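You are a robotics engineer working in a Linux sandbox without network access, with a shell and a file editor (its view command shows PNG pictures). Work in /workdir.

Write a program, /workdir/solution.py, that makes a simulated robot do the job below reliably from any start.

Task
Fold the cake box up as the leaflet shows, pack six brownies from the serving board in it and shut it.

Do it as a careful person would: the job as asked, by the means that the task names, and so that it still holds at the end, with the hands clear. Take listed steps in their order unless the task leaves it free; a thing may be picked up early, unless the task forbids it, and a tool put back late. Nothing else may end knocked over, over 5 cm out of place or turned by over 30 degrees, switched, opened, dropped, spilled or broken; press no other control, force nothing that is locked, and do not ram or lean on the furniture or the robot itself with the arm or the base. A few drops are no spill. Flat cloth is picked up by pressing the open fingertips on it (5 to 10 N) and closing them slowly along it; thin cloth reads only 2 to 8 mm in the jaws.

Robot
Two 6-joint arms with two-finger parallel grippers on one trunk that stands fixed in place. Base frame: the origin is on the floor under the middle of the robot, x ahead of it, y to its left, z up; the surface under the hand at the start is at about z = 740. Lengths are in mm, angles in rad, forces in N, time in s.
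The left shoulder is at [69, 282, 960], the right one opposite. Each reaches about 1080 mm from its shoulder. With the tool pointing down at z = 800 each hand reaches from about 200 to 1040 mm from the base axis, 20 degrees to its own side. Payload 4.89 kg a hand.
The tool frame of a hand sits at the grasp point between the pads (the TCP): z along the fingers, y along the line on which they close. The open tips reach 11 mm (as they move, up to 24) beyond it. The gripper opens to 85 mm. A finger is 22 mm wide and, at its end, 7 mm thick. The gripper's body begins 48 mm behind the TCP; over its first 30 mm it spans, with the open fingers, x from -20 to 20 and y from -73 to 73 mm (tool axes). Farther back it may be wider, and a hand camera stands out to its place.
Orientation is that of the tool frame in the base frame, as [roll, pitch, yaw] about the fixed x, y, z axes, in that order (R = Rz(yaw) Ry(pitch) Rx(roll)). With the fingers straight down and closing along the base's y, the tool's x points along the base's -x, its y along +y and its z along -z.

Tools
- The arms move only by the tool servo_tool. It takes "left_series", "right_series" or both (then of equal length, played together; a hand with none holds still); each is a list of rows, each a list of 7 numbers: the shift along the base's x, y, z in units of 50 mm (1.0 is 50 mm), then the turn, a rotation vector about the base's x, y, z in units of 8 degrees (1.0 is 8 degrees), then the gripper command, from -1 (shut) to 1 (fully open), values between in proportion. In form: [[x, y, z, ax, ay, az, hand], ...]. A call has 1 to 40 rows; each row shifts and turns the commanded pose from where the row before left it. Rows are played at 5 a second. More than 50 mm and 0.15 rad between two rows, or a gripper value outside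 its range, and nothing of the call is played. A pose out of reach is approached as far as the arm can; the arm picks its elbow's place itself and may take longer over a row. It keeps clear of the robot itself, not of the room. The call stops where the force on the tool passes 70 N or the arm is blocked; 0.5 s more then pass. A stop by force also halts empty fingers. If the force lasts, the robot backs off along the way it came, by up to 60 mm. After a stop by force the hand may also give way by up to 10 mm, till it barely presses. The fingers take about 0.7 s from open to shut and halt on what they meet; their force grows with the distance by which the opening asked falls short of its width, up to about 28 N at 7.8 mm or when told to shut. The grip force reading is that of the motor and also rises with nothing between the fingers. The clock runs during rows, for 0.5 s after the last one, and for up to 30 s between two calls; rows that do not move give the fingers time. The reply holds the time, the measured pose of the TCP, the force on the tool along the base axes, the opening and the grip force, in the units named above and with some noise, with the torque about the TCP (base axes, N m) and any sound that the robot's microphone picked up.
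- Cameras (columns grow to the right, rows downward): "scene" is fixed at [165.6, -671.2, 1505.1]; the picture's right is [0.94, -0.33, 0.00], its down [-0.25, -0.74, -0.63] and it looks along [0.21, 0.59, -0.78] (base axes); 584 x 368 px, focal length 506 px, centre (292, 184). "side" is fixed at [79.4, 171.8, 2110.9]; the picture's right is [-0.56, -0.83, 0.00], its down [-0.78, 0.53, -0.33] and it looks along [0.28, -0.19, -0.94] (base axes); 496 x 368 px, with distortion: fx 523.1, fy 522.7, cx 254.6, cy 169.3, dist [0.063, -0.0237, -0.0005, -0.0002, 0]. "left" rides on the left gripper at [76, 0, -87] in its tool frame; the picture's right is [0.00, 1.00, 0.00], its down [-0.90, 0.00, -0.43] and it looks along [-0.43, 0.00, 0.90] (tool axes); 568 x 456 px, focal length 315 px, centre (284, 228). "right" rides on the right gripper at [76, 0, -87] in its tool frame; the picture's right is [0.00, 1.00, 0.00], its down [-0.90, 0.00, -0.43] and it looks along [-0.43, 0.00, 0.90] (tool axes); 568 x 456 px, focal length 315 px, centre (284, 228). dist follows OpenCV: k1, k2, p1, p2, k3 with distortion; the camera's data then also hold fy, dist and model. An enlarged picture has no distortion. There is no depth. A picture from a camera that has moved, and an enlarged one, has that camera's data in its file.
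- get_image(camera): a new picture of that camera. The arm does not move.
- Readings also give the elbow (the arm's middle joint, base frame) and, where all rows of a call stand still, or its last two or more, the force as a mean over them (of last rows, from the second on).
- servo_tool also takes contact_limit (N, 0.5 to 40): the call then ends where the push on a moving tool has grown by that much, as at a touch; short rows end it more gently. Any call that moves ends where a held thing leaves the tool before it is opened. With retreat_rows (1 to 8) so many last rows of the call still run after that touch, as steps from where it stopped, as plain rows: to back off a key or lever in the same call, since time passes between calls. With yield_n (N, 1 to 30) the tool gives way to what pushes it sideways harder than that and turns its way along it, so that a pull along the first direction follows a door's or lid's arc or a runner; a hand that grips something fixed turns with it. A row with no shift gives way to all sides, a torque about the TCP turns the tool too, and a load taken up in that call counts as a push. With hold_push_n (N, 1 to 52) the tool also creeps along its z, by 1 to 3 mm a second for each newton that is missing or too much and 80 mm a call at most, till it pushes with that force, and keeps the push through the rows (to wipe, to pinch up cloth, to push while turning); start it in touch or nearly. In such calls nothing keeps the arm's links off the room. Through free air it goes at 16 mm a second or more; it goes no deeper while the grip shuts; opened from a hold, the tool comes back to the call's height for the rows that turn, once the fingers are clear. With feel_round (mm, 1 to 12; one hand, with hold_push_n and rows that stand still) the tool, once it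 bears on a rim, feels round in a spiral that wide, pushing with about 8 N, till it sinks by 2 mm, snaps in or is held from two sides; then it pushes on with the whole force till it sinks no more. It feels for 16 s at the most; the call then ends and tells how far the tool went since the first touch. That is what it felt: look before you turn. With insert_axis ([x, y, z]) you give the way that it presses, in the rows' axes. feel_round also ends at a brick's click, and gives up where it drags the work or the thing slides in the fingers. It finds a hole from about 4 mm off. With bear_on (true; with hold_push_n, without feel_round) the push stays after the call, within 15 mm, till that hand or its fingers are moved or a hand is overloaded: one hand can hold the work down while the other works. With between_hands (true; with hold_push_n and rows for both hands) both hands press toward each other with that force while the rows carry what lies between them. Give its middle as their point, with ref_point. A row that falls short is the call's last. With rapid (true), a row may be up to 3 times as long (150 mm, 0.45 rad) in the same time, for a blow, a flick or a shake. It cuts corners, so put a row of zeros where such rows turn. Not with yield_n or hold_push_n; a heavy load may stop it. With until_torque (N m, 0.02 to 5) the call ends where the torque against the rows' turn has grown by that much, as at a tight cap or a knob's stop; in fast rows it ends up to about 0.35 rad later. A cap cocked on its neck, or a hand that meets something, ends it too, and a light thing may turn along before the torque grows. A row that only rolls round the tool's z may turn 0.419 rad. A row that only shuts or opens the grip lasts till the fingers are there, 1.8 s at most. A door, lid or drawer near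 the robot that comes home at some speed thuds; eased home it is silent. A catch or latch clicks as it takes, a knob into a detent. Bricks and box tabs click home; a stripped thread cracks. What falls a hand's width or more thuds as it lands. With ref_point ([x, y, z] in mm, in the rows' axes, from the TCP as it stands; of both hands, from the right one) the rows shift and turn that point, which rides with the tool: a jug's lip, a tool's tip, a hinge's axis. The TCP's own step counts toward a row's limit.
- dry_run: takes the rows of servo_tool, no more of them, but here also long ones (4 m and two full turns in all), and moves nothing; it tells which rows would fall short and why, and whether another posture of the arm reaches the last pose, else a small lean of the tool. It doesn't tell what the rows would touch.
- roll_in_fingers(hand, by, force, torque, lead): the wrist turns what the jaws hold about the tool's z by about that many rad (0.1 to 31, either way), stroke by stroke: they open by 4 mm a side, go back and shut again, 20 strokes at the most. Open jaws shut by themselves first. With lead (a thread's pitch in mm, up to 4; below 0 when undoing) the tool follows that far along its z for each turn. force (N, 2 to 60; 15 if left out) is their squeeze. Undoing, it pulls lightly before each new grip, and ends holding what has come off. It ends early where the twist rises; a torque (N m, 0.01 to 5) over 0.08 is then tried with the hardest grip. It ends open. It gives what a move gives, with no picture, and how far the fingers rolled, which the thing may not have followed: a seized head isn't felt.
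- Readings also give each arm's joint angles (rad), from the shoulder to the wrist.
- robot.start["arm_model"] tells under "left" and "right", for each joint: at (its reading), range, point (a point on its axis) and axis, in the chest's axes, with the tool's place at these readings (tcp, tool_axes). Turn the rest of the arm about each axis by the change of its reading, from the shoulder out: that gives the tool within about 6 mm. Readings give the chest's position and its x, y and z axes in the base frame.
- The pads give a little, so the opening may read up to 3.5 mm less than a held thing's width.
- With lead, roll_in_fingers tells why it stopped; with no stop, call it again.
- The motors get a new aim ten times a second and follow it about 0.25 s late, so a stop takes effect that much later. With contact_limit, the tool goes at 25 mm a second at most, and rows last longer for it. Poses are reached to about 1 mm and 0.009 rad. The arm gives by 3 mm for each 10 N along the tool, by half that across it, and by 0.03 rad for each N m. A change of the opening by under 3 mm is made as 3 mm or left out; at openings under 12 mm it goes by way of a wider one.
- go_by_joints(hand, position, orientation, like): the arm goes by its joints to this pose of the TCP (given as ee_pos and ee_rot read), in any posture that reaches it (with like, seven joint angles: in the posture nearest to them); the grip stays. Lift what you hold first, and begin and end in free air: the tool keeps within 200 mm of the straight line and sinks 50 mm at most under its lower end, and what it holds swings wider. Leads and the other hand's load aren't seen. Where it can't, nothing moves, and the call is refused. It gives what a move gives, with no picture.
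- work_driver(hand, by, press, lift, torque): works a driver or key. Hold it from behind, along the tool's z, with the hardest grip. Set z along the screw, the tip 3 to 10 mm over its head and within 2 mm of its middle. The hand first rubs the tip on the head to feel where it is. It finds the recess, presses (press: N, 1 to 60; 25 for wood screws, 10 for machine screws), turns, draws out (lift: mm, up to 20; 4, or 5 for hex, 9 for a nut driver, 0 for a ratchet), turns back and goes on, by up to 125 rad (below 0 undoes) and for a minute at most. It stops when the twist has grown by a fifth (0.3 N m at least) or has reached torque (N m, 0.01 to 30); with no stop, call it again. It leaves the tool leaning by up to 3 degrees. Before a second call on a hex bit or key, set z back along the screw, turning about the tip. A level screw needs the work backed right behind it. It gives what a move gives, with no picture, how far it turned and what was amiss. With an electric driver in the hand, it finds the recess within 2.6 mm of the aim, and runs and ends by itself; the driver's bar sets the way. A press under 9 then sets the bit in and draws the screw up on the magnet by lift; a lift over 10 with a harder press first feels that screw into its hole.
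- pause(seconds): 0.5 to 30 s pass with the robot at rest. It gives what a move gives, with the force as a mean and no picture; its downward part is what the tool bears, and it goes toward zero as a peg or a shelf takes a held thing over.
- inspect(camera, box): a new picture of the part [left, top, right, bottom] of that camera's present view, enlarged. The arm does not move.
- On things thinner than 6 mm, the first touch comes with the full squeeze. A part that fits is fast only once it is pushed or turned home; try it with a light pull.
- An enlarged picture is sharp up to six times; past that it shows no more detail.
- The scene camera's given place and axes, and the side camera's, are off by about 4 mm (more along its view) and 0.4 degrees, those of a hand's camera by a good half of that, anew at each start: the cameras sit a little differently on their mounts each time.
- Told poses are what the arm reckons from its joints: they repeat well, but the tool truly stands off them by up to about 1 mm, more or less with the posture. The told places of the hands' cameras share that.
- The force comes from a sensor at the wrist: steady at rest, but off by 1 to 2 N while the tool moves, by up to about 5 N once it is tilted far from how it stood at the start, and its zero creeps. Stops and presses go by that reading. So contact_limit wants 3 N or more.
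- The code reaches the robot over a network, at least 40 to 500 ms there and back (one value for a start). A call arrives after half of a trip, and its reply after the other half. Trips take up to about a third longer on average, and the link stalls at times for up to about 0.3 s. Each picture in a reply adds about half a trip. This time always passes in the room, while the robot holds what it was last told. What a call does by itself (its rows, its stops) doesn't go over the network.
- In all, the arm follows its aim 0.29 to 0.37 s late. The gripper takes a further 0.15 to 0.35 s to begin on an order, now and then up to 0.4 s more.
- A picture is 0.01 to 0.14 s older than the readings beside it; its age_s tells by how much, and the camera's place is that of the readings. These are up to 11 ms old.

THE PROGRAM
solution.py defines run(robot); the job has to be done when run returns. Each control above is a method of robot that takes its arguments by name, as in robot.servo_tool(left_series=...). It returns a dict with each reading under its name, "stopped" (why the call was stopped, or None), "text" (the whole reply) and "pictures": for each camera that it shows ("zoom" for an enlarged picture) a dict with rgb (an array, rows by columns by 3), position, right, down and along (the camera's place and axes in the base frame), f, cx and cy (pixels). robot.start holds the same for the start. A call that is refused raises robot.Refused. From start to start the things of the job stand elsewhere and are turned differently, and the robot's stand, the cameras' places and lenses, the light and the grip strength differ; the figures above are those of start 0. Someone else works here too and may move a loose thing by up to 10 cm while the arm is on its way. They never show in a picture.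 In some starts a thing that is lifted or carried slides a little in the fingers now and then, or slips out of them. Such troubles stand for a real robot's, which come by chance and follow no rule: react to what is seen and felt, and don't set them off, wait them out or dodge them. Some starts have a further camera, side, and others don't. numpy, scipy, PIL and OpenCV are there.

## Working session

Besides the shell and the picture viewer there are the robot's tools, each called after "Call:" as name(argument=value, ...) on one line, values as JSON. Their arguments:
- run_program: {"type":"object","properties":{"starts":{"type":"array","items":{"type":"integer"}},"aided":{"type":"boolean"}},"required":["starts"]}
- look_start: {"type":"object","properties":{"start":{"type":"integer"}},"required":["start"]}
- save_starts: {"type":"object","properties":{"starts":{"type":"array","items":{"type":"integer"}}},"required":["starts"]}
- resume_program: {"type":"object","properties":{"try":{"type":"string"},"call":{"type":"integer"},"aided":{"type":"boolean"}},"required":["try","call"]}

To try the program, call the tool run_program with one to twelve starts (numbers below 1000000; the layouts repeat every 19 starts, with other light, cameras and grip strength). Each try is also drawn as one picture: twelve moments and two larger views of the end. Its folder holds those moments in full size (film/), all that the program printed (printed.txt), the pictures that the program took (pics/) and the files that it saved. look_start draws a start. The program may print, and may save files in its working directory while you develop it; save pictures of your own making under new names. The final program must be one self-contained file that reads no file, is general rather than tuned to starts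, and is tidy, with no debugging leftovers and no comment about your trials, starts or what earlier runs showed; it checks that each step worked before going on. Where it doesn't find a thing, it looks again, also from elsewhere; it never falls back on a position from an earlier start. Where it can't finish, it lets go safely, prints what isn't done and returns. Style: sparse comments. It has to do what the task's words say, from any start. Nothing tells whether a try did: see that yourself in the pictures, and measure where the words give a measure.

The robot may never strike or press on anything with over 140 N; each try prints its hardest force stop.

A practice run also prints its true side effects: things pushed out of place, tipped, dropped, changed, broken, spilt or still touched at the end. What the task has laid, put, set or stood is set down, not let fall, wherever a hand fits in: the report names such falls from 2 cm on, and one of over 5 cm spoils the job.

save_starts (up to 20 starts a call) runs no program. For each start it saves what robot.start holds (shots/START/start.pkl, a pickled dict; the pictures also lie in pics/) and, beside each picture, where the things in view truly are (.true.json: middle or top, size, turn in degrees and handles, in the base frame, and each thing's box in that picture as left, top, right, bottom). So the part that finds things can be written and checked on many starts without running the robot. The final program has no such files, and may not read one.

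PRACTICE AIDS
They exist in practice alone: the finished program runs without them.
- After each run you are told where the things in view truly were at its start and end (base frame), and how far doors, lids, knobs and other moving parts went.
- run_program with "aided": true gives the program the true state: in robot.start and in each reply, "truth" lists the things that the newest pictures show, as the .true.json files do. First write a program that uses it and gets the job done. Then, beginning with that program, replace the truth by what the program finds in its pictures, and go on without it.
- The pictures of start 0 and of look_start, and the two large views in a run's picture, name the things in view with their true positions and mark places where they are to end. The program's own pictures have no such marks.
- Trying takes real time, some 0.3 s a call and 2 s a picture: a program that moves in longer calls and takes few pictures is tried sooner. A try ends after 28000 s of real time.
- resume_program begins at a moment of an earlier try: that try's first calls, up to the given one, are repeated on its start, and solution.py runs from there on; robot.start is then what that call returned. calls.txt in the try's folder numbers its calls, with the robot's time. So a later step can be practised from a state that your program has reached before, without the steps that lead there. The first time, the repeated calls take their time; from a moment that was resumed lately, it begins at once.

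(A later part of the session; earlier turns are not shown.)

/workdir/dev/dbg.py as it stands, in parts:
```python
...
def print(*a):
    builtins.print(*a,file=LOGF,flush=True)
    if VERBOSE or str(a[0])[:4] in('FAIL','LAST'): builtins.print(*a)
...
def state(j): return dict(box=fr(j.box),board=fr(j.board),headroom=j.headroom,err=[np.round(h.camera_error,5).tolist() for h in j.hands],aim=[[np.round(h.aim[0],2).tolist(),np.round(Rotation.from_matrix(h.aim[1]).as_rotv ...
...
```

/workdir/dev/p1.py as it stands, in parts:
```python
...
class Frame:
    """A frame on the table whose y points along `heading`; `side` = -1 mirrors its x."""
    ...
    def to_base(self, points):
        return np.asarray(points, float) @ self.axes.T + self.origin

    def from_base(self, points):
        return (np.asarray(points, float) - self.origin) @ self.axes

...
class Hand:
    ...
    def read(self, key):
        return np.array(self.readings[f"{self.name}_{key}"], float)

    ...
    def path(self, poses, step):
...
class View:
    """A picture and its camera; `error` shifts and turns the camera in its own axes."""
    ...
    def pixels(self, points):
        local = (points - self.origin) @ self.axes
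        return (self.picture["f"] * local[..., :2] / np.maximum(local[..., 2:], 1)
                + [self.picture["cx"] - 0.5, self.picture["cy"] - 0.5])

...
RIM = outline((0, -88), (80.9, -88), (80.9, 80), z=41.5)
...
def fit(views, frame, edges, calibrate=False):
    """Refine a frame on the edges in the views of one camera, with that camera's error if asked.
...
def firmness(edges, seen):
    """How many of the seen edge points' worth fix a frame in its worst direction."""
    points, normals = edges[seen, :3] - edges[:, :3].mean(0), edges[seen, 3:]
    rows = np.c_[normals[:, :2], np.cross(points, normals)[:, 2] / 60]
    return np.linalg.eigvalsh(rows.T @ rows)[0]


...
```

```bash
cd /workdir; sed -n 420,602p dev/p2.py; cat dev/dbg.py; cat dev/mk.py
```

```text
            camera = self.camera_side(rear, hinge + out * 50, hinge) if edges is FLAP else NEAR
            if not any(self.fold_panel(rear, hinge, out, width, tail, 1, camera) for _ in range(3)):
                raise Stuck("a wing or the flap did not come up")
        self.step_aside(rear)
        front.let_go(step=4)
        front.move(*map(on_lid, (25, 35, 45)), self.box.pose([0, 90, 130], 0, 33, -BACK), step=6)
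        # The lid may outweigh the tray and leave it tipped up.
        front.move(self.box.pose([0, 40, 130]))
        front.move(self.box.pose([0, 40, CARD + 3]), step=5, contact_limit=4)
        front.move(self.box.pose([0, 40, 130]), step=20)

    def floor(self, point):
        """The level of what lies under a point."""
        if (np.abs(self.box.from_base(point)[:2]) < SIDE_HINGE).all():
            return CARD
        on_board = (np.abs(self.board.from_base(point)[:2]) < (BOARD_WIDTH / 2, BOARD_LENGTH / 2)).all()
        return BOARD_HEIGHT if on_board else 0

    def pack_one(self, brownie, spot, opening):
        def at(place, z, opening, lean):
            """The hand square to a brownie's place, with the fingers closing about along the box."""
            heading = self.box.heading + wrap(place.heading - self.box.heading, 90)
            return Frame(*place.origin[:2], heading, self.box.side).pose(
                [-5 * sin(lean), 0, z + FINGER * sin(lean)], opening, lean, NEAR)

        def ease(hand, lean):
            poses = [at(brownie, 90, 52, lean), at(brownie, 10, 52, lean), at(goal, 70, 46, lean)]
            return hand.ease(poses, self.rest_pose(hand.other)) - lean / 100

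        goal = self.box.shifted(*spot)
        hand, lean = max(((hand, lean) for hand in (self.front, self.rear) for lean in (0, 16)), key=lambda plan: ease(*plan))
        self.step_aside(hand.other)
        over = at(brownie, 90, 52, lean)
        inward = unit((hand.arm.points[0] - over[0]) * (1, 1, 0))
        hand.travel((over[0] + inward * 80 + UP * 80, *over[1:]), self.headroom)
        hand.move(over, rest=2)
        seen = [b for b in find_brownies(hand.view(), self.floor) if np.linalg.norm(b.origin - brownie.origin) < 30]
        if not seen:
            return hand
        brownie, level = seen[0], self.floor(seen[0].origin)
        hand.move(at(brownie, level + 35, 52, lean))
        if hand.move(at(brownie, level + 5, 52, lean), step=5, contact_limit=4):
            hand.move(hand.offset(UP * 40))
            return hand
        # Cake dents easily: close in small steps, to just under its width.
        hand.move(*(at(brownie, level + 5, opening + gap, lean) for gap in (9.6, 6.4, 3.2, 0)), rest=4)
        x, y, _ = self.box.from_base(brownie.origin)
        way = [brownie] + ([self.box.shifted(np.sign(x) * 140, spot[1])] if y > 60 else []) + [goal]
        hand.move(*(at(place, 53, opening, lean) for place in way), step=20, rest=1)
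        hand.move(at(goal, CARD + 5.3, opening, lean), step=3, rest=2, contact_limit=4)
        hand.move(hand.offset(0, 46), rest=3)
        hand.move(hand.offset(UP * 60), step=20)
        return hand

    def loose_brownies(self, view):
        """The brownies in a view that are neither on a spot in the box nor among other people's things."""
        def loose(place):
            x, y, _ = self.board.from_base(place)
            gaps = np.linalg.norm(self.box.from_base(place)[:2] - np.array(self.SPOTS), axis=1)
            return abs(y) < BOARD_LENGTH / 2 + 110 and x > -130 and gaps.min() > 9

        return [brownie for brownie in find_brownies(view, self.floor) if loose(brownie.origin)]

    def seek_brownies(self):
        middle = self.box.from_base(self.board.origin)[1]
        for x, y in ((-135, middle), (-135, middle - 150), (-135, middle + 150), (30, -150), (130, 50), (30, 200)):
            hand = max((self.front, self.rear),
                       key=lambda hand: hand.ease([self.box.pose([x, y, 170])], self.rest_pose(hand.other)))
            self.step_aside(hand.other)
            found = self.loose_brownies(self.look(hand, y, x))
            if found:
                return found
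        raise Stuck("no more brownies are to be seen")

    def pack(self):
        hand, waiting = self.front, []
        for attempt in range(14):
            view = self.locate(hand, RIM, 0)
            free = [spot for spot in self.SPOTS if not self.filled(view, spot)]
            if not free:
                return
            strays = [brownie for brownie in self.loose_brownies(view) if self.floor(brownie.origin) == CARD]
            waiting = waiting or strays or self.seek_brownies()
            waiting.sort(key=lambda brownie: self.box.from_base(brownie.origin)[1])
            misses = max(0, attempt + len(free) - len(self.SPOTS))
            opening = BROWNIE - min(3, 1.5 + 0.4 * misses)
            hand = self.pack_one(strays[0] if strays else waiting.pop(0), free[0], opening)
        raise Stuck("not all brownies could be packed")

    def filled(self, view, spot):
        top = self.box.patch(*np.add.outer(spot, np.arange(-12, 13, 3)), CARD + BROWNIE_HEIGHT)
        return view.sample(view.brownie_map().astype(np.float32), top).mean() > 0.5

    def tuck_in(self):
        """The rear hand swings the lid over and backs the box up; the front hand steers the flap in."""
        front, rear = self.front, self.rear
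        back_hinge, lid_hinge = np.array([BACK_HINGE, 1.5]), np.array([BACK_HINGE, 1.5 + WALL])

        def on_lid(angle, along, off):
            return lid_hinge + polar(along, angle) + polar(off, angle - 90)

        def finger(tip, opening=0, lean=35):
            """One fingertip's inner corner at `tip`, the other on the side to which the hand leans."""
            return self.box.pose([0, *tip + np.sign(lean) * polar(opening / 2, -lean)], opening, lean)

        def on_corner(gap, flap, down=26, squeeze=0, off=0):
            """One finger on the lid, which stands `gap` open, the other `down` the flap, bent by `flap`."""
            hinge = on_lid(180 - gap, LID_LENGTH, off)
            return self.box.jaws(on_lid(180 - gap, LID_LENGTH - 30, off + 1.5),
                                 hinge + polar(down, 180 - gap + flap) + polar(1.5 - squeeze, 90 - gap + flap))

        self.step_aside(rear)
        if not self.hold(front, self.holding(0, -77, -BACK, 42, 46), 25):
            raise Stuck("the box could not be held by its front wall")
        rear.move(finger((312, 150)), finger((312, 40)))
        rear.move(*(finger(back_hinge + polar(185, a) + (8 * a / 90, 0)) for a in range(10, 91, 4)), step=12)
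        rear.move(*(finger(on_lid(a, 190 - a / 2, 8)) for a in range(94, 123, 4)), step=8)
        rear.move(*(finger(on_lid(a, along, off), opening) for a, along, off, opening in (
            (128, 120, 7, 20), (134, 105, 6, 45), (140, 88, 4, 70), (146, 72, 3, 82), (149, 60, 2, 82))), step=5)
        front.move(*(front.offset(self.box.axes @ shift) for shift in ((0, 0, 30), (0, -30, 38), (0, -60, 86))), step=8)
        front.move(front.aim, rest=2)
        front.aim = (*front.measured(), 0)
        # The rear hand's second finger now stands behind the back wall and keeps the box in place.
        rear.move(self.box.jaws(on_lid(156, 60, 1.5), (95, 25)), self.box.jaws(on_lid(158, 60, 1.5), (87, 25)), step=3)
        for gap in (19, 17, 15):
            front.move(on_corner(22, 35, off=50), on_corner(22, 35, off=10), rest=2)
            idle = front.force()
            front.move(on_corner(gap + 2, 35), on_corner(gap + 1, 50), step=3)
            for pose in ((gap, 65, 26, 1), (gap, 80, 26, 2), (gap - 1, 100, 22, 4)):
                front.move(on_corner(*pose), step=2, rest=2)
            if (idle - front.force()) @ self.box.axes[:, 1] > 1.5:
                break
        else:
            raise Stuck("the flap slipped from the finger")
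        for gap in (13, 9):
            front.move(on_corner(gap, 103, 18, 5), step=2, rest=2)
        front.move(finger(on_lid(171, 133, 1.5), 60, -5), step=3, rest=2)
        front.move(finger(on_lid(180, 133, -0.5), 60, -5), step=2, rest=2)
        front.move(front.offset(UP * 42), step=4)
        rear.move(self.box.jaws(on_lid(158, 60, 1.5), (100, 25)), step=6)
        rear.move(rear.offset(UP * 80), step=6)
        self.step_aside(rear)

    def is_shut(self):
        """No brownie shows from above, and from behind the lid is seen to end short of the front wall."""
        view = self.look(self.front, 0)
        if any(self.filled(view, spot) for spot in self.SPOTS):
            return False
        self.step_aside(self.front)
        self.rear.travel(self.box.pose([-40, 150, 110], 0, 35), self.headroom)
        view = self.rear.view()
        self.step_aside(self.rear)
        lines = self.box.patch(np.arange(-70, 71, 4), np.arange(-92, -65), 43)
        profile = np.median(np.log(view.sample(view.rgb, lines)), 1)
        return np.abs(profile[3:] - profile[:-3]).max() > 0.18

    def shut(self):
        for _ in range(3):
            self.tuck_in()
            if self.is_shut():
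                return
            self.locate(self.front, RIM, 0)
        raise Stuck("the lid did not stay shut")

    def steps(self):
        return [("finding the things", self.survey), ("the sides", self.fold_sides), ("the ears", self.fold_ears),
                ("the front wall", self.roll_front), ("the back wall", self.fold_back_wall),
                ("the lid's wings and flap", self.fold_lid), ("packing", self.pack), ("shutting", self.shut)]


def run(robot):
    job = Job(robot)
    steps = job.steps()
    for done, (_, step) in enumerate(steps):
        try:
            step()
        except (Stuck, robot.Refused) as trouble:
            for hand in job.hands:
                with suppress(Stuck, robot.Refused):
                    hand.withdraw()
            print(f"Stopped, as {trouble}. Not done: {', '.join(name for name, _ in steps[done:])}.")
            return
    print("The box is folded, packed with six brownies and shut.")


# ---- harness
np.set_printoptions(precision=1,suppress=True,linewidth=220)
import builtins
LOGF=open('log.txt','w')
def print(*a):
    builtins.print(*a,file=LOGF,flush=True)
    if VERBOSE or str(a[0])[:4] in('FAIL','LAST'): builtins.print(*a)
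VERBOSE=False
SH={'left':'L','right':'R','side':'s','front':'f','back':'b','ear':'e','wall':'w','top':'top','inner':'in','lid':'lid','wing':'wg','flap':'flap'}
class Spy:
    def __init__(s,robot,n): s.r=robot; s.n=n; s.start=dict(robot.start); s.Refused=robot.Refused; s.T={}; s.now={}; s.br=[]; s.note(robot.start); s.maxf=0
    def note(s,r):
        t=r.get('truth')
        if t:
            s.now={o['name']:o for o in t}; s.T.update(s.now); s.br=[o for o in t if o['name']=='brownie']
        s.last=r; s.t=r.get('time',s.__dict__.get('t',0))
    def __getattr__(s,k):
        def f(**a):
            r=getattr(s.r,k)(**a); s.n+=1; s.note(r)
            if r.get('stopped') and 'as much as was asked' not in r['stopped']: print('  STOP',s.n,r['stopped'][:110])
            for h in re.findall(r'heard:.*',r.get('text','')): print('  ',s.n,h[:60])
            return r
        return f
    def angles(s): return ' '.join('%s=%.0f'%(''.join(SH[w] for w in k[9:].split()),v['now']) for k,v in sorted(s.now.items()) if 'now' in v and 'cake' in k and abs(v['now'])>.5)
    def err(s,F):
        b=s.T.get('cake box')
        if not b: return ''
        c=np.array([*b['centre'][:2],740.]); d=F.from_base(c)[:2]+[0,86.6*(cos(b['tilt'])-1)]
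        return '%s %.1f'%(d,wrap(b['yaw']+90-F.heading))
def after(cls,name,fn):
    old=getattr(cls,name)
    def new(self,*a,**k):
        r=old(self,*a,**k); fn(self,r,*a); return r
    setattr(cls,name,new)
after(Job,'locate',lambda j,r,h,e,y:print('  loc',j.robot.n,h.name[0],j.robot.err(j.box),'f%.0f'%firmness(e,find_edges(r,j.box,e,2)[0]),j.robot.angles()))
after(Job,'calibrate',lambda j,r,h,y:print('  cal',h.name[0],h.camera_error[:3],np.degrees(h.camera_error[3:])*10,j.robot.err(j.box)))
after(Job,'fold_panel',lambda j,r,*a:print('  panel',j.robot.n,r,j.robot.angles()))
after(Job,'fold_ear',lambda j,r,*a:print('  ear',j.robot.n,j.robot.angles()))
def fr(F): return (round(float(F.origin[0]),2),round(float(F.origin[1]),2),round(float(F.heading),2),int(F.side))
def state(j): return dict(box=fr(j.box),board=fr(j.board),headroom=j.headroom,err=[np.round(h.camera_error,5).tolist() for h in j.hands],aim=[[np.round(h.aim[0],2).tolist(),np.round(Rotation.from_matrix(h.aim[1]).as_rotvec(),5).tolist(),round(float(h.aim[2]),1)] for h in j.hands])
def run(robot):
    import traceback,json
    spy=Spy(robot,RESUME['call'] if RESUME else 0)
    if RESUME: spy.start.update(spy.pause(seconds=0.5)); spy.start['arm_model']=RESUME['arm']
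    j=Job(spy)
    if RESUME:
        j.box,j.board,j.headroom=Frame(*RESUME['box']),Frame(*RESUME['board']),RESUME['headroom']
        j.front,j.rear=j.hands if j.box.side>0 else j.hands[::-1]
        for h,e in zip(j.hands,RESUME['err']): h.camera_error=np.array(e)
        for h,a in zip(j.hands,RESUME['aim'] or []): h.aim=(np.array(a[0]),rotation(a[1]),a[2])
    S={}
    try:
        for k,(name,step) in enumerate(j.steps()):
            if FIRST<=k<=LAST:
                step(); print('LAST' if k==LAST else 'DONE',k,name,'call',spy.n,'t%.0f'%spy.t,spy.angles()); S[k+1]=dict(state(j),call=spy.n,arm=spy.start['arm_model'])
    except Exception as e:
        print('FAIL',repr(e),'call',spy.n,spy.angles(),[(f.name,f.lineno) for f in traceback.extract_tb(e.__traceback__) if f.name not in('new','run')])
    json.dump(S,open('state.json','w'))
"""mk.py last [run first] [extra.py]: build solution.py with harness"""
import sys,json,glob
a=sys.argv[1:]; at=[int(x[1:]) for x in a if x[0]=='@']; a=[x for x in a if x[0]!='@']; extra=[x for x in a if x.endswith('.py')]; a=[x for x in a if x not in extra]
last=int(a[0]); R=None; first=0
if len(a)>1:
    d=glob.glob("/workdir/runs/%03d_start%s"%(int(a[1].split(":")[0]),(a[1].split(":")+["*"])[1]))[0]; first=int(a[2]); R=json.load(open(glob.glob(d+'/**/state.json',recursive=True)[0]))[a[2]]; print(d.split('/')[-1],'call',R['call'])
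if at: R['call']=at[0]; R['aim']=None
src=''.join(open('/workdir/dev/'+f).read() for f in ['p1.py','p2.py','dbg.py']+extra)+'\nFIRST,LAST,RESUME=%r,%r,%r\n'%(first,last,R)
compile(src,'s','exec'); open('/workdir/solution.py','w').write(src)
```

```bash
cd /workdir; ls runs/091_start49 runs/091_start50; tail -60 runs/091_start49/log.txt; echo ======; tail -40 runs/091_start50/log.txt; ls runs/091_start49/pics | tail -30; ls runs/091_start50/pics | tail
```

```text
runs/091_start49:
calls.txt
film
film.png
log.txt
pics
printed.txt
solution.py
state.json

runs/091_start50:
calls.txt
film
film.png
log.txt
pics
printed.txt
solution.py
state.json
    271 l [-46.7 -30.2  68.1] w46.0 g0.1 [-1. -1.  0.] fw=89 inw=98 Lbe=81 Lfe=90 Ls=88 Rfe=90 Rs=88 wtop=81
  loc 273 l [-1.4  1.8] 0.1 f30 fw=89 inw=98 Lfe=90 Ls=88 lidflap=51 Rfe=90 Rs=88 wtop=81
    276 l [-224.4   80.4   89.1] w52.0 g0.1 [-1. -0.  0.] bw=30 Lbe=81 Lfe=90 Llidwg=94 Ls=88 lidflap=51
    278 l [-224.    80.3   42.3] w52.0 g0.1 [-0. -1.  2.] bw=30 Lbe=81 Lfe=90 Llidwg=94 Ls=88 lidflap=51
    279 l [-224.1   80.1   12. ] w52.0 g0.0 [-0.  0.  1.] bw=30 Lbe=81 Lfe=90 Llidwg=94 Ls=88 lidflap=51
    280 l [-223.9   80.    12. ] w36.0 g0.6 [-0.  0.  0.] bw=30 Lbe=81 Lfe=90 Llidwg=94 Ls=88 lidflap=51
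    281 l [44.7 30.3 51.9] w36.0 g0.6 [-1. -0.  1.] bw=30 fw=89 inw=98 Lbe=81 Rbe=81 Rfe=90 Rs=88 wtop=81
    282 l [44.5 30.1  7.3] w36.0 g0.4 [-1. -0.  1.] bw=30 fw=89 inw=98 Lbe=81 Rbe=81 Rfe=90 Rs=88 wtop=81
    283 l [44.5 30.1  8.2] w46.0 g0.0 [-1. -1.  2.] bw=30 fw=89 inw=98 Lbe=81 Rbe=81 Rfe=90 Rs=88 wtop=81
    284 l [44.8 30.1 67.7] w46.0 g0.1 [-1. -0.  0.] bw=30 fw=89 inw=98 Lbe=81 Rbe=81 Rfe=90 Rs=88 wtop=81
  loc 286 l [-1.7  1.6] 0.1 f27 fw=89 inw=98 Lfe=90 Ls=88 lidflap=51 Rfe=90 Rs=88 wtop=81
    289 l [-211.1  150.5   88.4] w51.6 g0.0 [-0. -1.  1.] bw=30 Lbe=81 Llidwg=94 Ls=88 lid=-1 lidflap=51
    291 l [-211.2  150.6   42. ] w51.6 g0.1 [-0. -0.  1.] bw=30 Lbe=81 Llidwg=94 Ls=88 lid=-1 lidflap=51
    292 l [-210.8  150.2   12.1] w51.6 g0.0 [-1. -1.  1.] bw=30 Lbe=81 Llidwg=94 Ls=88 lid=-1 lidflap=51
    293 l [-210.8  150.3   12.3] w34.8 g1.6 [-0. -0.  2.] bw=30 Lbe=81 Llidwg=94 Ls=88 lid=-1 lidflap=51
    294 l [-1.5 29.6 52.4] w34.8 g1.5 [-0.  0.  1.] bw=30 fw=89 inw=98 Lbe=81 Ls=88 Rbe=81 Rs=88 wtop=81
    295 l [-1.8 30.   7.5] w34.8 g1.4 [-0. -1.  3.] bw=30 fw=89 inw=98 Lbe=81 Ls=88 Rbe=81 Rs=88 wtop=81
    296 l [-1.6 30.   7.5] w45.6 g0.1 [-0. -0.  1.] bw=30 fw=89 inw=98 Lbe=81 Ls=88 Rbe=81 Rs=88 wtop=81
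    297 l [-1.8 30.1 68. ] w45.6 g0.1 [-0. -1. -0.] bw=30 fw=89 inw=98 Lbe=81 Ls=88 Rbe=81 Rs=88 wtop=81
  loc 299 l [-1.6  1.6] 0.1 f23 fw=89 inw=98 Lfe=90 Ls=88 lidflap=51 Rfe=90 Rs=88 wtop=81
    308 l [ -25.8 -111.3   88.5] w52.8 g0.0 [ 0. -1.  1.] fw=89 inw=98 Lfe=90 Ls=88 lidflap=51 Rfe=90 Rs=88 wtop=81
    310 l [ -26.3 -109.4   40. ] w54.8 g5.2 [ 3.  3. 18.] fw=89 inw=97 Lbe=81 Lfe=90 Ls=88 Rfe=90 Rs=88 wtop=82
    311 l [ -26.8 -110.8   38.9] w53.2 g0.1 [ 0. -2.  3.] fw=89 inw=97 Lbe=80 Lfe=90 Ls=88 Rfe=90 Rs=88 wtop=82
    312 l [ -26.6 -111.9   79.1] w52.0 g0.0 [-1. -0.  1.] fw=89 inw=97 Lbe=80 Lfe=90 Ls=88 Rfe=90 Rs=88 wtop=82
  loc 314 l [-1.3  1.6] 0.2 f29 fw=89 inw=97 Lfe=90 Ls=88 lidflap=51 Rfe=90 Rs=88 wtop=82
    323 l [ -22.9 -113.    90. ] w52.0 g0.1 [-0. -1.  2.] fw=89 inw=97 Lbe=80 Lfe=90 Ls=88 Rfe=90 Rs=88 wtop=82
    325 l [ -24.8 -111.9   40.8] w53.6 g4.1 [ 1.  2. 14.] fw=89 inw=97 Lbe=80 Lfe=90 Ls=88 Rfe=90 Rs=88 wtop=82
    326 l [ -24.4 -112.8   39.2] w52.8 g0.0 [-1. -1.  2.] fw=89 inw=97 Lbe=80 Lfe=90 Ls=88 Rfe=90 Rs=88 wtop=82
    327 l [ -24.6 -114.6   79.6] w52.4 g0.0 [-0. -1.  0.] fw=89 inw=97 Lbe=80 Lfe=90 Ls=88 Rfe=90 Rs=88 wtop=82
  loc 329 l [-0.7  1.4] -0.7 f28 fw=89 inw=97 Lfe=90 Ls=88 lidflap=51 Rfe=90 Rs=88 wtop=82
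    335 l [ -22.2 -117.8   90.1] w52.4 g0.0 [-0. -1.  1.] fw=89 inw=97 Lbe=80 Lfe=90 Ls=88 Rfe=90 Rs=88 wtop=82
    337 l [ -24.  -114.3   40.1] w54.0 g4.0 [ 2.  2. 14.] fw=89 inw=97 Lbe=80 Lfe=90 Ls=88 Rfe=90 Rs=88 wtop=82
    338 l [ -24.  -116.    38.3] w53.2 g0.1 [ 1. -1.  3.] fw=89 inw=97 Lbe=80 Lfe=90 Ls=88 Rfe=90 Rs=88 wtop=82
    339 l [ -24.2 -116.2   79.3] w52.4 g0.1 [-1. -1.  1.] fw=89 inw=97 Lbe=80 Lfe=90 Ls=88 Rfe=90 Rs=88 wtop=82
  loc 341 l [-0.8  1.1] -0.7 f30 fw=89 inw=97 Lfe=90 Ls=88 lidflap=51 Rfe=90 Rs=88 wtop=82
    347 l [ -22.2 -116.8   90.9] w52.4 g0.2 [ 0. -0.  1.] fw=89 inw=97 Lbe=80 Lfe=90 Ls=88 Rfe=90 Rs=88 wtop=82
    349 l [ -24.3 -113.    40.4] w54.0 g4.1 [ 3.  1. 14.] fw=89 inw=97 Lbe=80 Lfe=90 Ls=88 Rfe=90 Rs=88 wtop=82
    350 l [ -24.3 -113.9   39. ] w53.2 g0.0 [ 1. -2.  4.] fw=89 inw=97 Lbe=80 Lfe=90 Ls=88 Rfe=90 Rs=88 wtop=82
    351 l [ -24.4 -115.3   80. ] w51.6 g0.1 [ 0. -1.  0.] fw=89 inw=97 Lbe=80 Lfe=90 Ls=88 Rfe=90 Rs=88 wtop=82
  loc 353 l [-1.7  1.6] -0.6 f29 fw=89 inw=97 Lfe=90 Ls=88 lidflap=51 Rfe=90 Rs=88 wtop=82
    359 l [ -22.3 -117.8   90.1] w52.4 g0.0 [ 1. -0.  1.] fw=89 inw=97 Lbe=80 Lfe=90 Ls=88 Rfe=90 Rs=88 wtop=82
    361 l [ -24.5 -114.3   40.3] w54.0 g3.3 [ 2.  1. 13.] fw=89 inw=97 Lbe=80 Lfe=90 Ls=88 Rfe=90 Rs=88 wtop=82
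    362 l [ -24.6 -116.    38.9] w52.8 g0.1 [ 0. -1.  3.] fw=89 inw=97 Lbe=80 Lfe=90 Ls=88 Rfe=90 Rs=88 wtop=82
    363 l [ -25.1 -117.3   79.8] w52.4 g0.0 [-0. -1.  1.] fw=89 inw=97 Lbe=80 Lfe=90 Ls=88 Rfe=90 Rs=88 wtop=82
  loc 365 l [-1.5  1.7] -0.5 f28 fw=89 inw=97 Lfe=90 Ls=88 lidflap=51 Rfe=90 Rs=88 wtop=82
    371 l [ -22.1 -117.5   90.5] w52.8 g0.2 [-0. -0.  1.] fw=89 inw=97 Lbe=80 Lfe=90 Ls=88 Rfe=90 Rs=88 wtop=82
    373 l [ -23.6 -114.5   40.2] w54.0 g4.3 [ 1.  2. 13.] fw=89 inw=97 Lbe=80 Lfe=90 Ls=88 Rfe=90 Rs=88 wtop=82
    374 l [ -23.4 -115.6   39.1] w53.2 g0.1 [-0. -1.  2.] fw=89 inw=97 Lbe=80 Lfe=90 Ls=88 Rfe=90 Rs=88 wtop=82
    375 l [ -23.  -116.8   79.6] w52.8 g0.1 [-1. -0.  0.] fw=89 inw=97 Lbe=80 Lfe=90 Ls=88 Rfe=90 Rs=88 wtop=82
  loc 377 l [-1.2  1.4] -0.5 f28 fw=89 inw=97 Lfe=90 Ls=88 lidflap=51 Rfe=90 Rs=88 wtop=82
    383 l [ -21.4 -117.2   89.8] w52.4 g0.1 [-0. -1.  1.] fw=89 inw=97 Lbe=80 Lfe=90 Ls=88 Rfe=90 Rs=88 wtop=82
    385 l [ -22.6 -114.2   39.9] w54.0 g3.9 [ 1.  2. 13.] fw=89 inw=97 Lbe=80 Lfe=90 Ls=88 Rfe=90 Rs=88 wtop=82
    386 l [ -23.1 -115.1   40.4] w52.8 g0.4 [-2. -1.  4.] fw=89 inw=97 Lbe=80 Lfe=90 Ls=88 Rfe=90 Rs=88 wtop=82
    387 l [ -23.  -116.5   79.6] w52.4 g0.1 [-0. -1.  1.] fw=89 inw=97 Lbe=80 Lfe=90 Ls=88 Rfe=90 Rs=88 wtop=82
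  loc 389 l [-1.5  1.4] -0.5 f31 fw=89 inw=97 Lfe=90 Ls=88 lidflap=51 Rfe=90 Rs=88 wtop=82
    395 l [ -22.1 -117.6   88.8] w52.0 g0.2 [-0. -0.  2.] fw=89 inw=97 Lbe=80 Lfe=90 Ls=88 Rfe=90 Rs=88 wtop=82
    397 l [ -23.8 -114.    39.3] w54.0 g4.5 [ 4.  2. 16.] fw=89 inw=97 Lbe=80 Lfe=90 Ls=88 Rfe=90 Rs=88 wtop=82
    398 l [ -24.  -113.5   37.6] w52.8 g0.0 [-1. -2.  2.] fw=89 inw=97 Lbe=80 Lfe=90 Ls=88 Rfe=90 Rs=88 wtop=82
    399 l [ -24.2 -113.4   78.3] w52.4 g0.1 [ 1. -1.  0.] fw=89 inw=97 Lbe=80 Lfe=90 Ls=88 Rfe=90 Rs=88 wtop=82
FAIL Stuck('not all brownies could be packed') call 399 fw=89 inw=97 Lbe=80 Lfe=90 Ls=88 Rfe=90 Rs=88 wtop=82 [('pack', 999)]
======
  loc 234 l [-0.5  0.8] 0.2 f28 fw=89 inw=96 Lbe=81 Lfe=90 Ls=88 Rbe=81 Rs=89 wtop=83
    240 l [-194.6  -41.    88.9] w51.9 g0.1 [ 0. -0. -0.] fw=89 inw=96 Lbe=81 Lfe=90 Ls=88 wtop=83
    242 l [-195.   -41.1   41.9] w51.9 g0.1 [0. 0. 1.] fw=89 inw=96 Lbe=81 Lfe=90 Ls=88 wtop=83
    243 l [-194.8  -41.    12.4] w51.9 g0.1 [ 1.  0. -1.] fw=89 inw=96 Lbe=81 Lfe=90 Ls=88 wtop=83
    244 l [-194.7  -40.9   12.2] w34.8 g1.2 [ 0. -0.  2.] fw=89 inw=96 Lbe=81 Lfe=90 Ls=88 wtop=83
    245 l [ 46.3 -28.5  51.7] w34.8 g1.8 [ 0. -0.  0.] fw=89 inw=96 Lfe=90 Ls=88 Rbe=81 Rfe=90 Rs=89 wtop=83
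    246 l [ 46.1 -28.5   7.3] w34.8 g1.6 [ 0. -1.  1.] fw=89 inw=96 Lfe=90 Ls=88 Rbe=81 Rfe=90 Rs=89 wtop=83
    247 l [ 46.1 -28.5   8.2] w45.5 g0.0 [ 1. -1.  0.] fw=89 inw=96 Lfe=90 Ls=88 Rbe=81 Rfe=90 Rs=89 wtop=83
    248 l [ 46.2 -28.2  67.7] w46.0 g0.0 [ 1.  0. -1.] fw=89 inw=96 Lfe=90 Ls=88 Rbe=81 Rfe=90 Rs=89 wtop=83
  loc 250 l [-0.4  0.9] 0.1 f30 fw=89 inw=96 Lbe=81 Lfe=90 Ls=88 Rfe=90 Rs=89 wtop=83
    253 l [-194.3   31.5   88.6] w52.8 g0.1 [ 1. -0. -0.] bw=30 Lbe=81 Lfe=90 Llidwg=94 Ls=88 wtop=83
    255 l [-194.4   31.5   41.7] w52.8 g0.1 [ 0. -0. -0.] bw=30 inw=96 Lbe=81 Lfe=90 Llidwg=94 Ls=88 wtop=83
    256 l [-194.4   31.5   11.5] w52.8 g0.1 [-0. -0. -0.] bw=30 inw=96 Lbe=81 Lfe=90 Llidwg=94 Ls=88 wtop=83
    257 l [-194.4   31.3   11.6] w36.7 g1.0 [ 1. -0.  0.] bw=30 inw=96 Lbe=81 Lfe=90 Llidwg=94 Ls=88 wtop=83
    258 l [  0.4 -28.3  51.6] w37.2 g0.6 [1. 0. 0.] fw=89 inw=96 Lfe=90 Ls=88 Rbe=81 Rfe=90 Rs=89 wtop=83
    259 l [  0.7 -27.7   6.7] w36.7 g1.1 [ 1. -1.  2.] fw=89 inw=96 Lfe=90 Ls=88 Rbe=81 Rfe=90 Rs=89 wtop=83
    260 l [  0.7 -27.6   7.6] w46.0 g0.1 [ 1. -1.  1.] fw=89 inw=96 Lfe=90 Ls=88 Rbe=81 Rfe=90 Rs=89 wtop=83
    261 l [  1.2 -28.   67.8] w46.0 g0.0 [ 1. -0.  0.] fw=89 inw=96 Lfe=90 Ls=88 Rbe=81 Rfe=90 Rs=89 wtop=83
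  loc 263 l [-0.4  0.5] 0.1 f28 fw=89 inw=96 Lbe=81 Lfe=90 Ls=88 Rfe=90 Rs=89 wtop=83
    266 l [-195.   103.7   88.6] w51.9 g0.1 [ 1. -0.  0.] bw=30 Lbe=81 Lfe=90 Llidwg=94 Ls=88 lid=-1
    268 l [-195.2  103.5   41.3] w51.9 g0.0 [-0. -1.  0.] bw=30 Lbe=81 Lfe=90 Llidwg=94 Ls=88 lid=-1
    269 l [-195.4  103.4   11.3] w51.9 g0.1 [0. 0. 1.] bw=30 Lbe=81 Lfe=90 Llidwg=94 Ls=88 lid=-1
    270 l [-195.4  103.2   11.3] w34.8 g1.3 [-0. -0.  1.] bw=30 Lbe=81 Lfe=90 Llidwg=94 Ls=88 lid=-1
    271 l [-45.4 -27.8  51.9] w34.8 g1.4 [-0. -0. -0.] fw=89 inw=96 Lbe=81 Lfe=90 Ls=88 Rfe=90 Rs=89 wtop=83
    272 l [-45.3 -27.9   6.7] w34.8 g1.6 [ 0. -1.  0.] fw=89 inw=96 Lbe=81 Lfe=90 Ls=88 Rfe=90 Rs=89 wtop=83
    273 l [-45.3 -27.9   7.6] w45.5 g0.0 [-0. -1. -0.] fw=89 inw=96 Lbe=81 Lfe=90 Ls=88 Rfe=90 Rs=89 wtop=83
    274 l [-45.2 -28.   67.6] w45.5 g0.0 [ 0. -0.  0.] fw=89 inw=96 Lbe=81 Lfe=90 Ls=88 Rfe=90 Rs=89 wtop=83
  loc 276 l [-0.7  0.7] 0.0 f11 fw=89 inw=96 Lbe=81 Lfe=90 Ls=88 Rfe=90 Rs=89 wtop=83
    279 l [-186.2  176.2   87.3] w51.7 g0.1 [ 1. -0.  0.] bw=30 Lbe=81 Llidwg=94 Ls=88 lid=-1 lidflap=48
    281 l [-186.3  175.9   40.4] w51.7 g0.0 [ 1. -0.  0.] bw=30 Lbe=81 Llidwg=94 Ls=88 lid=-1 lidflap=48
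    282 l [-187.1  175.5   11.2] w51.7 g0.1 [ 0. -1.  1.] bw=30 Lbe=81 Llidwg=94 Ls=88 lid=-1 lidflap=48
    283 l [-187.3  175.4   11. ] w37.2 g0.9 [ 0. -0.  0.] bw=30 Lbe=81 Llidwg=94 Ls=88 lid=-1 lidflap=48
    284 l [46.5 31.7 50.8] w36.7 g1.2 [-0. -1. -0.] bw=30 fw=89 inw=96 Lbe=81 Rbe=81 Rfe=90 Rs=89 wtop=83
    285 l [46.4 32.6  6.1] w36.7 g0.6 [ 0. -0. -0.] bw=30 fw=89 inw=96 Lbe=81 Rbe=81 Rfe=90 Rs=89 wtop=83
    286 l [46.4 32.6  7. ] w45.5 g0.0 [ 0. -1.  0.] bw=30 fw=89 inw=96 Lbe=81 Rbe=81 Rfe=90 Rs=89 wtop=83
    287 l [46.1 32.  67.3] w46.0 g0.1 [ 1. -0.  0.] bw=30 fw=89 inw=96 Lbe=81 Rbe=81 Rfe=90 Rs=89 wtop=83
  search 0.23 (604.69, 72.02, 226.97, 1)
  search 0.39 (604.69, 76.02, 226.97, 1)
  search 0.27 (605.91, 70.94, 229.97, 1)
FAIL Stuck('the box is not to be seen') call 296 fw=89 inw=96 Ls=88 Rbe=81 Rfe=90 Rlidwg=93 Rs=89 wtop=83 [('pack', 989), ('locate', 568)]
392_left.json
392_left.png
395_left.json
395_left.png
399_left.json
399_left.png
404_left.json
404_left.png
407_left.json
407_left.png
411_left.json
411_left.png
416_left.json
416_left.png
419_left.json
419_left.png
424_left.json
424_left.png
429_left.json
429_left.png
432_left.json
432_left.png
436_left.json
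436_left.png
441_left.json
441_left.png
444_left.json
444_left.png
448_left.json
448_left.png
337_scene.json
337_scene.png
339_left.json
339_left.png
340_scene.json
340_scene.png
342_left.json
342_left.png
343_scene.json
343_scene.png
```

```bash
cd /workdir; grep -n "DONE\|STOP\|heard\|search" runs/091_start49/log.txt | tail -20; sed -n '/DONE 5/,/ 271 l/p' runs/091_start49/log.txt | cut -c1-150; ls runs/091_start49/pics/*.png | tail -50 | xargs -n1 basename | tr '\n' ' '; echo; ls runs/091_start50/pics/*.png | tail -18 | xargs -n1 basename | tr '\n' ' '; cat dev/mont.py; cat dev/t_ear.py
```

```text
1:  search 0.52 (423.07, -107.32, 303.0, 1)
6:DONE 0 finding the things call 25 t43 
18:DONE 1 the sides call 86 t223 Lbe=-17 Ls=87 Rbe=-12 Rfe=-12 Rs=85
45:DONE 2 the ears call 125 t330 Lbe=80 Lfe=78 Ls=87 Rbe=79 Rfe=81 Rs=85
71:   157 heard: click, click
74:DONE 3 the front wall call 159 t442 fw=89 inw=96 Lbe=80 Ls=88 Rbe=79 Rs=88 wtop=83
79:DONE 4 the back wall call 175 t489 bw=29 Lbe=81 lid=-1 Rbe=80 wtop=81
84:DONE 5 the lid's wings and flap call 215 t607 bw=29 inw=98 Lbe=80 Ls=88 lid=-1 Rbe=80 Rs=88 wtop=81
95:  search 0.52 (421.43, -88.67, 286.58, 1)
DONE 5 the lid's wings and flap call 215 t607 bw=29 inw=98 Lbe=80 Ls=88 lid=-1 Rbe=80 Rs=88 wtop=81
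  loc 217 l [-1.3  0.5] -0.6 f30 fw=89 inw=98 Lbe=80 Lfe=90 Ls=88 lidflap=51 Rs=88 wtop=81
    223 l [-200.1 -161.2   89.2] w52.4 g0.1 [ 0. -2.  0.] fw=89 inw=98 Lfe=90 Ls=88 lidflap=51 wtop=81
    225 l [-201.5 -161.5   41.8] w52.4 g0.1 [-1.  0.  2.] fw=89 inw=98 Lfe=90 Ls=88 lidflap=51 wtop=81
    226 l [-202.2 -161.5   12.2] w52.4 g0.1 [0. 0. 0.] fw=89 inw=98 Lfe=90 Ls=88 lidflap=51 wtop=81
    227 l [-202.3 -161.5   12.1] w36.9 g1.5 [ 0. -0.  0.] fw=89 inw=98 Lfe=90 Ls=88 lidflap=51 wtop=81
  boxmove 228 [454.  -6.] [419. -92.]
    228 l [ 47.1 -29.3  52. ] w36.9 g1.0 [-1. -1.  1.] fw=89 inw=98 Lbe=81 Lfe=90 Ls=88 Rfe=90 Rs=88 wtop=81
    229 l [ 47.2 -29.3  42. ] w36.9 g1.1 [-0. -1.  2.] fw=89 inw=98 Lbe=81 Lfe=90 Ls=88 Rfe=90 Rs=88 wtop=81
    230 l [ 47.3 -29.3  43. ] w45.6 g0.1 [-1. -1.  1.] fw=89 inw=98 Lbe=81 Lfe=90 Ls=88 Rfe=90 Rs=88 wtop=81
    231 l [ 47.4 -29.6 102.6] w45.6 g0.0 [-0. -1.  0.] fw=89 inw=98 Lfe=90 Ls=88 lidflap=51 Rfe=90 Rs=88 wtop=81
  search 0.52 (421.43, -88.67, 286.58, 1)
  loc 234 l [-1.   1.6] 0.1 f22 fw=89 inw=98 Lfe=90 Ls=88 lidflap=51 Rfe=90 Rlidwg=94 wtop=81
    237 l [-270.6 -129.5   89.8] w52.4 g0.0 [-1. -1.  1.] Lfe=90 Ls=88 lid=-1 lidflap=51 Rlidwg=94 wtop=81
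    239 l [-270.8 -129.1   43.1] w52.4 g0.0 [-1. -1.  1.] fw=89 Lfe=90 Ls=88 lidflap=51 Rlidwg=94 wtop=81
    240 l [-271.1 -129.    13.5] w52.4 g0.0 [-1. -1.  1.] fw=89 Lfe=90 Ls=88 lidflap=51 Rlidwg=94 wtop=81
    241 l [-270.8 -129.1   13. ] w36.9 g0.9 [-1. -1.  1.] fw=89 Lfe=90 Ls=88 lidflap=51 Rlidwg=94 wtop=81
    242 l [ 45.4 -29.3  52.9] w36.9 g1.6 [ 0. -1.  0.] fw=89 inw=98 Lfe=90 Ls=88 Rbe=81 Rfe=90 Rs=88 wtop=81
    243 l [ 45.4 -29.3   8.2] w36.9 g0.5 [-0. -1.  2.] fw=89 inw=98 Lfe=90 Ls=88 Rbe=81 Rfe=90 Rs=88 wtop=81
    244 l [ 45.4 -29.3   9.1] w45.6 g0.0 [-0. -1.  2.] fw=89 inw=98 Lfe=90 Ls=88 Rbe=81 Rfe=90 Rs=88 wtop=81
    245 l [ 45.7 -29.5  68.6] w45.6 g0.0 [-0. -1. -0.] fw=89 inw=98 Lfe=90 Ls=88 Rbe=81 Rfe=90 Rs=88 wtop=81
  loc 247 l [-1.5  1.7] 0.1 f28 fw=89 inw=98 Lfe=90 Ls=88 lidflap=51 Rfe=90 Rs=88 wtop=81
    250 l [-258.7  -58.9   89.2] w52.0 g0.0 [-0. -0.  1.] Lbe=81 Lfe=90 Ls=88 lidflap=51 Rlidwg=94 wtop=81
    252 l [-259.   -58.5   43.2] w52.0 g0.0 [-0. -0.  1.] inw=98 Lbe=81 Lfe=90 Ls=88 lidflap=51 wtop=81
    253 l [-258.8  -58.7   12.3] w52.0 g0.0 [ 1. -1.  2.] inw=98 Lbe=81 Lfe=90 Ls=88 lidflap=51 wtop=81
    254 l [-258.8  -58.4   12.6] w36.4 g0.7 [ 0. -1.  2.] inw=98 Lbe=81 Lfe=90 Ls=88 lidflap=51 wtop=81
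    255 l [ -0.8 -29.4  52.5] w36.4 g0.9 [-0. -0.  0.] fw=89 inw=98 Lbe=81 Lfe=90 Ls=88 Rfe=90 Rs=88 wtop=81
    256 l [ -1.1 -28.9   7.7] w36.4 g0.9 [-1. -1.  1.] fw=89 inw=98 Lbe=81 Lfe=90 Ls=88 Rfe=90 Rs=88 wtop=81
    257 l [ -1.2 -28.8   8.7] w46.4 g0.2 [-0. -0.  1.] fw=89 inw=98 Lbe=81 Lfe=90 Ls=88 Rfe=90 Rs=88 wtop=81
    258 l [ -0.7 -29.5  68. ] w46.4 g0.1 [-0. -1.  1.] fw=89 inw=98 Lfe=90 Ls=88 Rbe=81 Rfe=90 Rs=88 wtop=81
  loc 260 l [-1.3  1.8] 0.1 f32 fw=89 inw=98 Lfe=90 Ls=88 lidflap=51 Rfe=90 Rs=88 wtop=81
    263 l [-236.5   10.    89. ] w52.0 g0.2 [-0. -0.  1.] Lbe=81 Lfe=90 Llidwg=94 Ls=88 lidflap=51 wtop=81
    265 l [-236.6   10.3   42.6] w51.6 g0.0 [-0.  0.  2.] Lbe=81 Lfe=90 Llidwg=94 Ls=88 lidflap=51 wtop=81
    266 l [-236.5   10.1   12.2] w51.6 g0.0 [-1. -0.  1.] inw=98 Lbe=81 Lfe=90 Llidwg=94 Ls=88 lidflap=51
    267 l [-236.3   10.1   12.4] w36.0 g0.9 [-0.  0.  0.] inw=98 Lbe=81 Lfe=90 Llidwg=94 Ls=88 lidflap=51
    268 l [-47.3 -29.5  52.1] w36.0 g1.2 [-0. -0.  0.] fw=89 inw=98 Lbe=81 Lfe=90 Ls=88 Rfe=90 Rs=88 wtop=81
    269 l [-47.4 -29.8   7.8] w36.0 g1.3 [-0. -0.  1.] fw=89 inw=98 Lbe=81 Lfe=90 Ls=88 Rfe=90 Rs=88 wtop=81
    270 l [-47.4 -29.8   8.7] w46.0 g0.0 [-0.  0.  1.] fw=89 inw=98 Lbe=81 Lfe=90 Ls=88 Rfe=90 Rs=88 wtop=81
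    271 l [-46.7 -30.2  68.1] w46.0 g0.1 [-1. -1.  0.] fw=89 inw=98 Lbe=81 Lfe=90 Ls=88 Rfe=90 Rs=88 wtop=81
071_left.png 082_left.png 090_left.png 112_left.png 122_right.png 134_right.png 143_left.png 159_left.png 206_left.png 224_right.png 263_left.png 266_left.png 270_left.png 279_left.png 280_scene.png 284_left.png 293_left.png 298_left.png 307_left.png 311_left.png 321_left.png 325_left.png 334_left.png 339_left.png 348_left.png 351_left.png 354_left.png 358_left.png 364_left.png 367_left.png 370_left.png 374_left.png 379_left.png 382_left.png 386_left.png 392_left.png 395_left.png 399_left.png 404_left.png 407_left.png 411_left.png 416_left.png 419_left.png 424_left.png 429_left.png 432_left.png 436_left.png 441_left.png 444_left.png 448_left.png 
174_left.png 222_left.png 240_right.png 278_left.png 281_left.png 285_left.png 295_left.png 299_left.png 308_left.png 313_left.png 322_left.png 326_left.png 336_left.png 337_scene.png 339_left.png 340_scene.png 342_left.png 343_scene.png import sys,cv2,numpy as np,glob,os
# usage: mont.py out cols width files...
out=sys.argv[1]; cols=int(sys.argv[2]); W=int(sys.argv[3]); fs=sys.argv[4:]
ims=[]
for f in fs:
    im=cv2.imread(f); h=int(W*0.75); s=min(W/im.shape[1],h/im.shape[0])
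    im=cv2.resize(im,None,fx=s,fy=s,interpolation=cv2.INTER_AREA if s<1 else cv2.INTER_CUBIC)
    c=np.zeros((h,W,3),np.uint8); c[:im.shape[0],:im.shape[1]]=im[:h,:W]
    cv2.putText(c,os.path.basename(f)[:-4],(3,14),0,0.5,(0,255,255),1); ims.append(c)
while len(ims)%cols: ims.append(ims[0]*0)
cv2.imwrite(out,np.vstack([np.hstack(ims[i:i+cols]) for i in range(0,len(ims),cols)]))
import json,glob,os,re,numpy as np,cv2
exec(open('p1.py').read()+open('p2.py').read())
def load(path,err):
    d=json.load(open(path[:-4]+'.json')); d={k:(np.array(v) if isinstance(v,list) else v) for k,v in d.items()}; d['rgb']=cv2.imread(path)[...,::-1]; return View(d,np.array(err))
def measure(box,view,s,end):
    best=0
    for turn in (-15,-9,-3,3):
        ear = box.shifted(s * SIDE_HINGE, end * EAR_HINGE, turn * s * end * box.side)
        light = np.log(view.sample(view.rgb, ear.patch(-s * np.arange(6, 37), end * np.arange(-6, 7), 40)).sum(2))
        best=max(best,np.median(np.abs(light[:, 6:] + light[:, :-6] - 2 * light[:, 3:-3]), 1).max())
    return best
for r in sorted(glob.glob('../runs/08[47]*')):
    S=json.load(open(r+'/state.json'))
    if '2' not in S: continue
    st=S['2']; box=Frame(*st['box'])
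    calls=[l.split() for l in open(r+'/calls.txt')]; gi=[int(c[0]) for c in calls if c[-1]=='get_image']
    pics=[p for p in sorted(glob.glob(r+'/pics/*.png')) if not os.path.basename(p).startswith('000')]
    hi=S['3']['call'] if '3' in S else 200; out=[]
    for n,p in zip(gi,pics):
        if st['call']<n<=hi and 'scene' not in p:
            hand='left' if 'left' in p else 'right'; v=load(p,st['err'][hand=='right'])
            end=-1 if (hand=='left')==(box.side>0) else 1
            E=np.r_[LID,BACK_WALL] if end>0 else np.r_[FRONT,SLOTS,FRONT_WALL]
            if end<0 and '3' in S and n==hi: box=Frame(*S['3']['box'])
            b=fit([v],box,E)[0]
            out.append('%+d:%.2f %.2f'%(end,*(measure(b,v,s,end) for s in(1,-1))))
    print(r[-11:],' | '.join(out))
```

```bash
cd /workdir/dev; P=../runs/091_start50/pics; Q=../runs/091_start49/pics; python mont.py /tmp/m.png 3 560 $P/308_left.png $P/322_left.png $P/336_left.png $P/339_left.png $Q/279_left.png $Q/358_left.png
```

```text
(no output)
```

View /tmp/m.png

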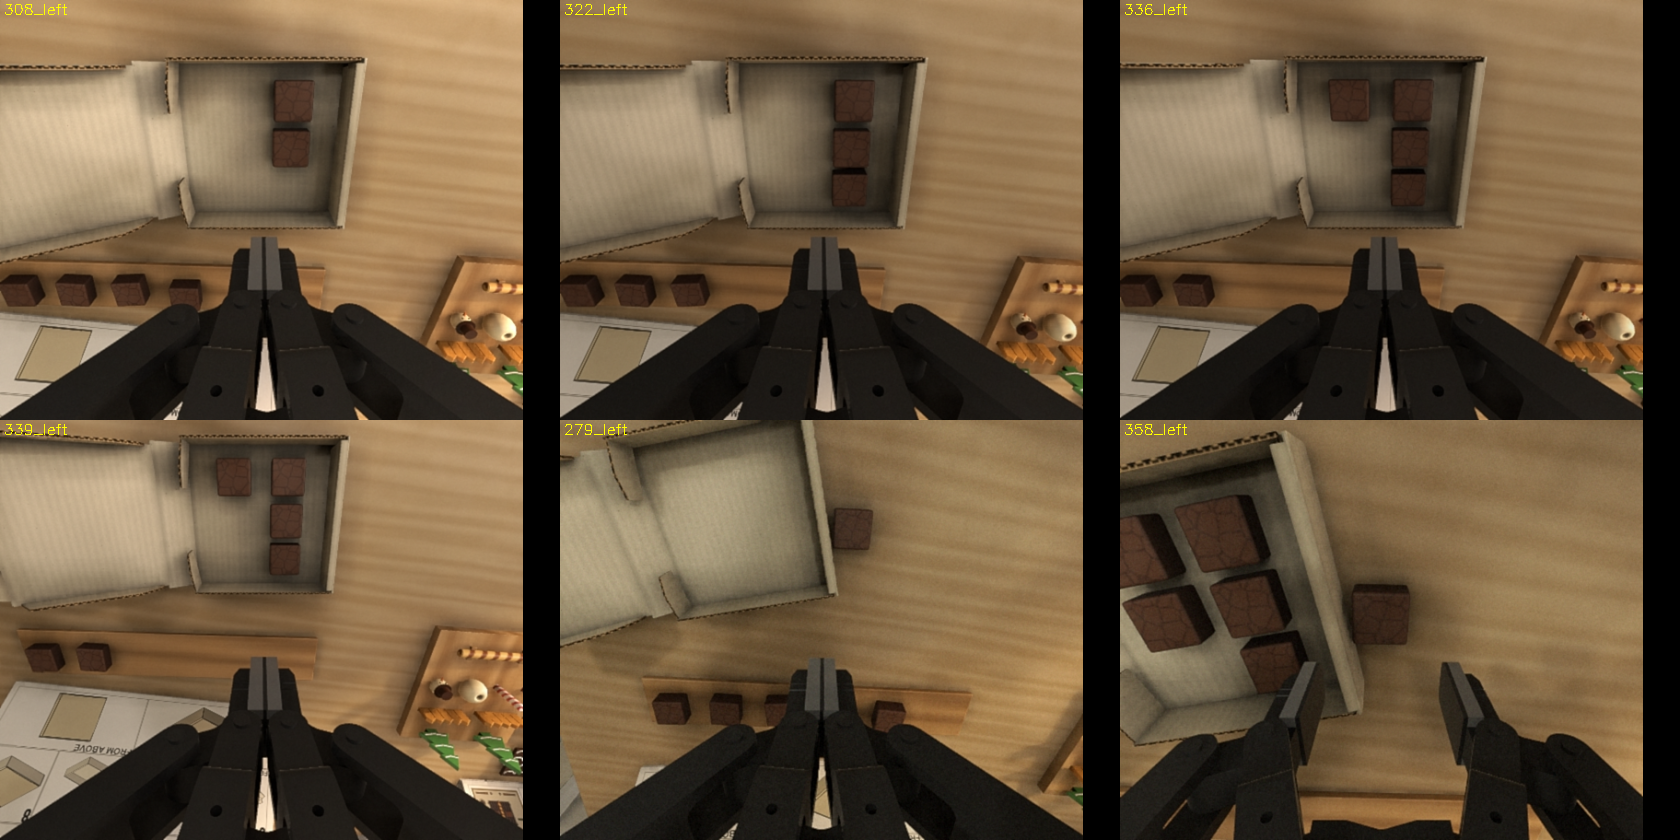

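```bash
cd /workdir/dev; cat > t_rim.py <<'E'
import json,glob,os,re,numpy as np,cv2,sys
exec(open('p1.py').read()+open('p2.py').read())
def load(path,err):
    d=json.load(open(path[:-4]+'.json')); d={k:(np.array(v) if isinstance(v,list) else v) for k,v in d.items()}; d['rgb']=cv2.imread(path)[...,::-1]; return View(d,np.array(err))
if __name__=='__main__':
  r='../runs/091_start50'; st=json.load(open(r+'/state.json'))['6']; box=Frame(*st['box'])
  ims=[]
  for n in (308,322,336,339):
    v=load(r+'/pics/%d_left.png'%n,st['err'][0])
    f,_,seen=fit([v],box,RIM)
    print(n,v.wood_hue,v.wood_light,v.wood_green,firmness(RIM,seen),seen.mean(),box.from_base(f.origin),f.heading-box.heading)
    im=cv2.resize(v.picture['rgb'][...,::-1].copy(),None,fx=1.5,fy=1.5)
    for p,s in zip(v.pixels(f.to_base(RIM[:,:3])),seen): cv2.circle(im,tuple(((p+.5)*1.5).astype(int).tolist()),2,(0,255,0) if s else (0,0,255),-1)
    ims.append(im[:420])
  cv2.imwrite('/tmp/m.png',np.vstack([np.hstack(ims[:2]),np.hstack(ims[2:])]))
E
python t_rim.py
```

```text
308 -0.6579434 4.8720336 0.06974602 28.246622252413673 0.6532258064516129 [-2.7545677  -2.13532521  0.        ] 0.3152065561822326
322 -0.7857216 4.4716587 0.0811429 10.562649763462101 0.6935483870967742 [-2.48329571 -2.25815349  0.        ] 0.3543402595140037
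336 -0.82598275 4.43908 0.0830183 -7.846651733706378e-16 0.5483870967741935 [-2.66012643  9.57964869  0.        ] 0.2816111955960423
339 -0.8216562 4.553083 0.080271244 0.0 0.5483870967741935 [-3.01343375 -0.01524634  0.        ] 0.2600102932564141
```

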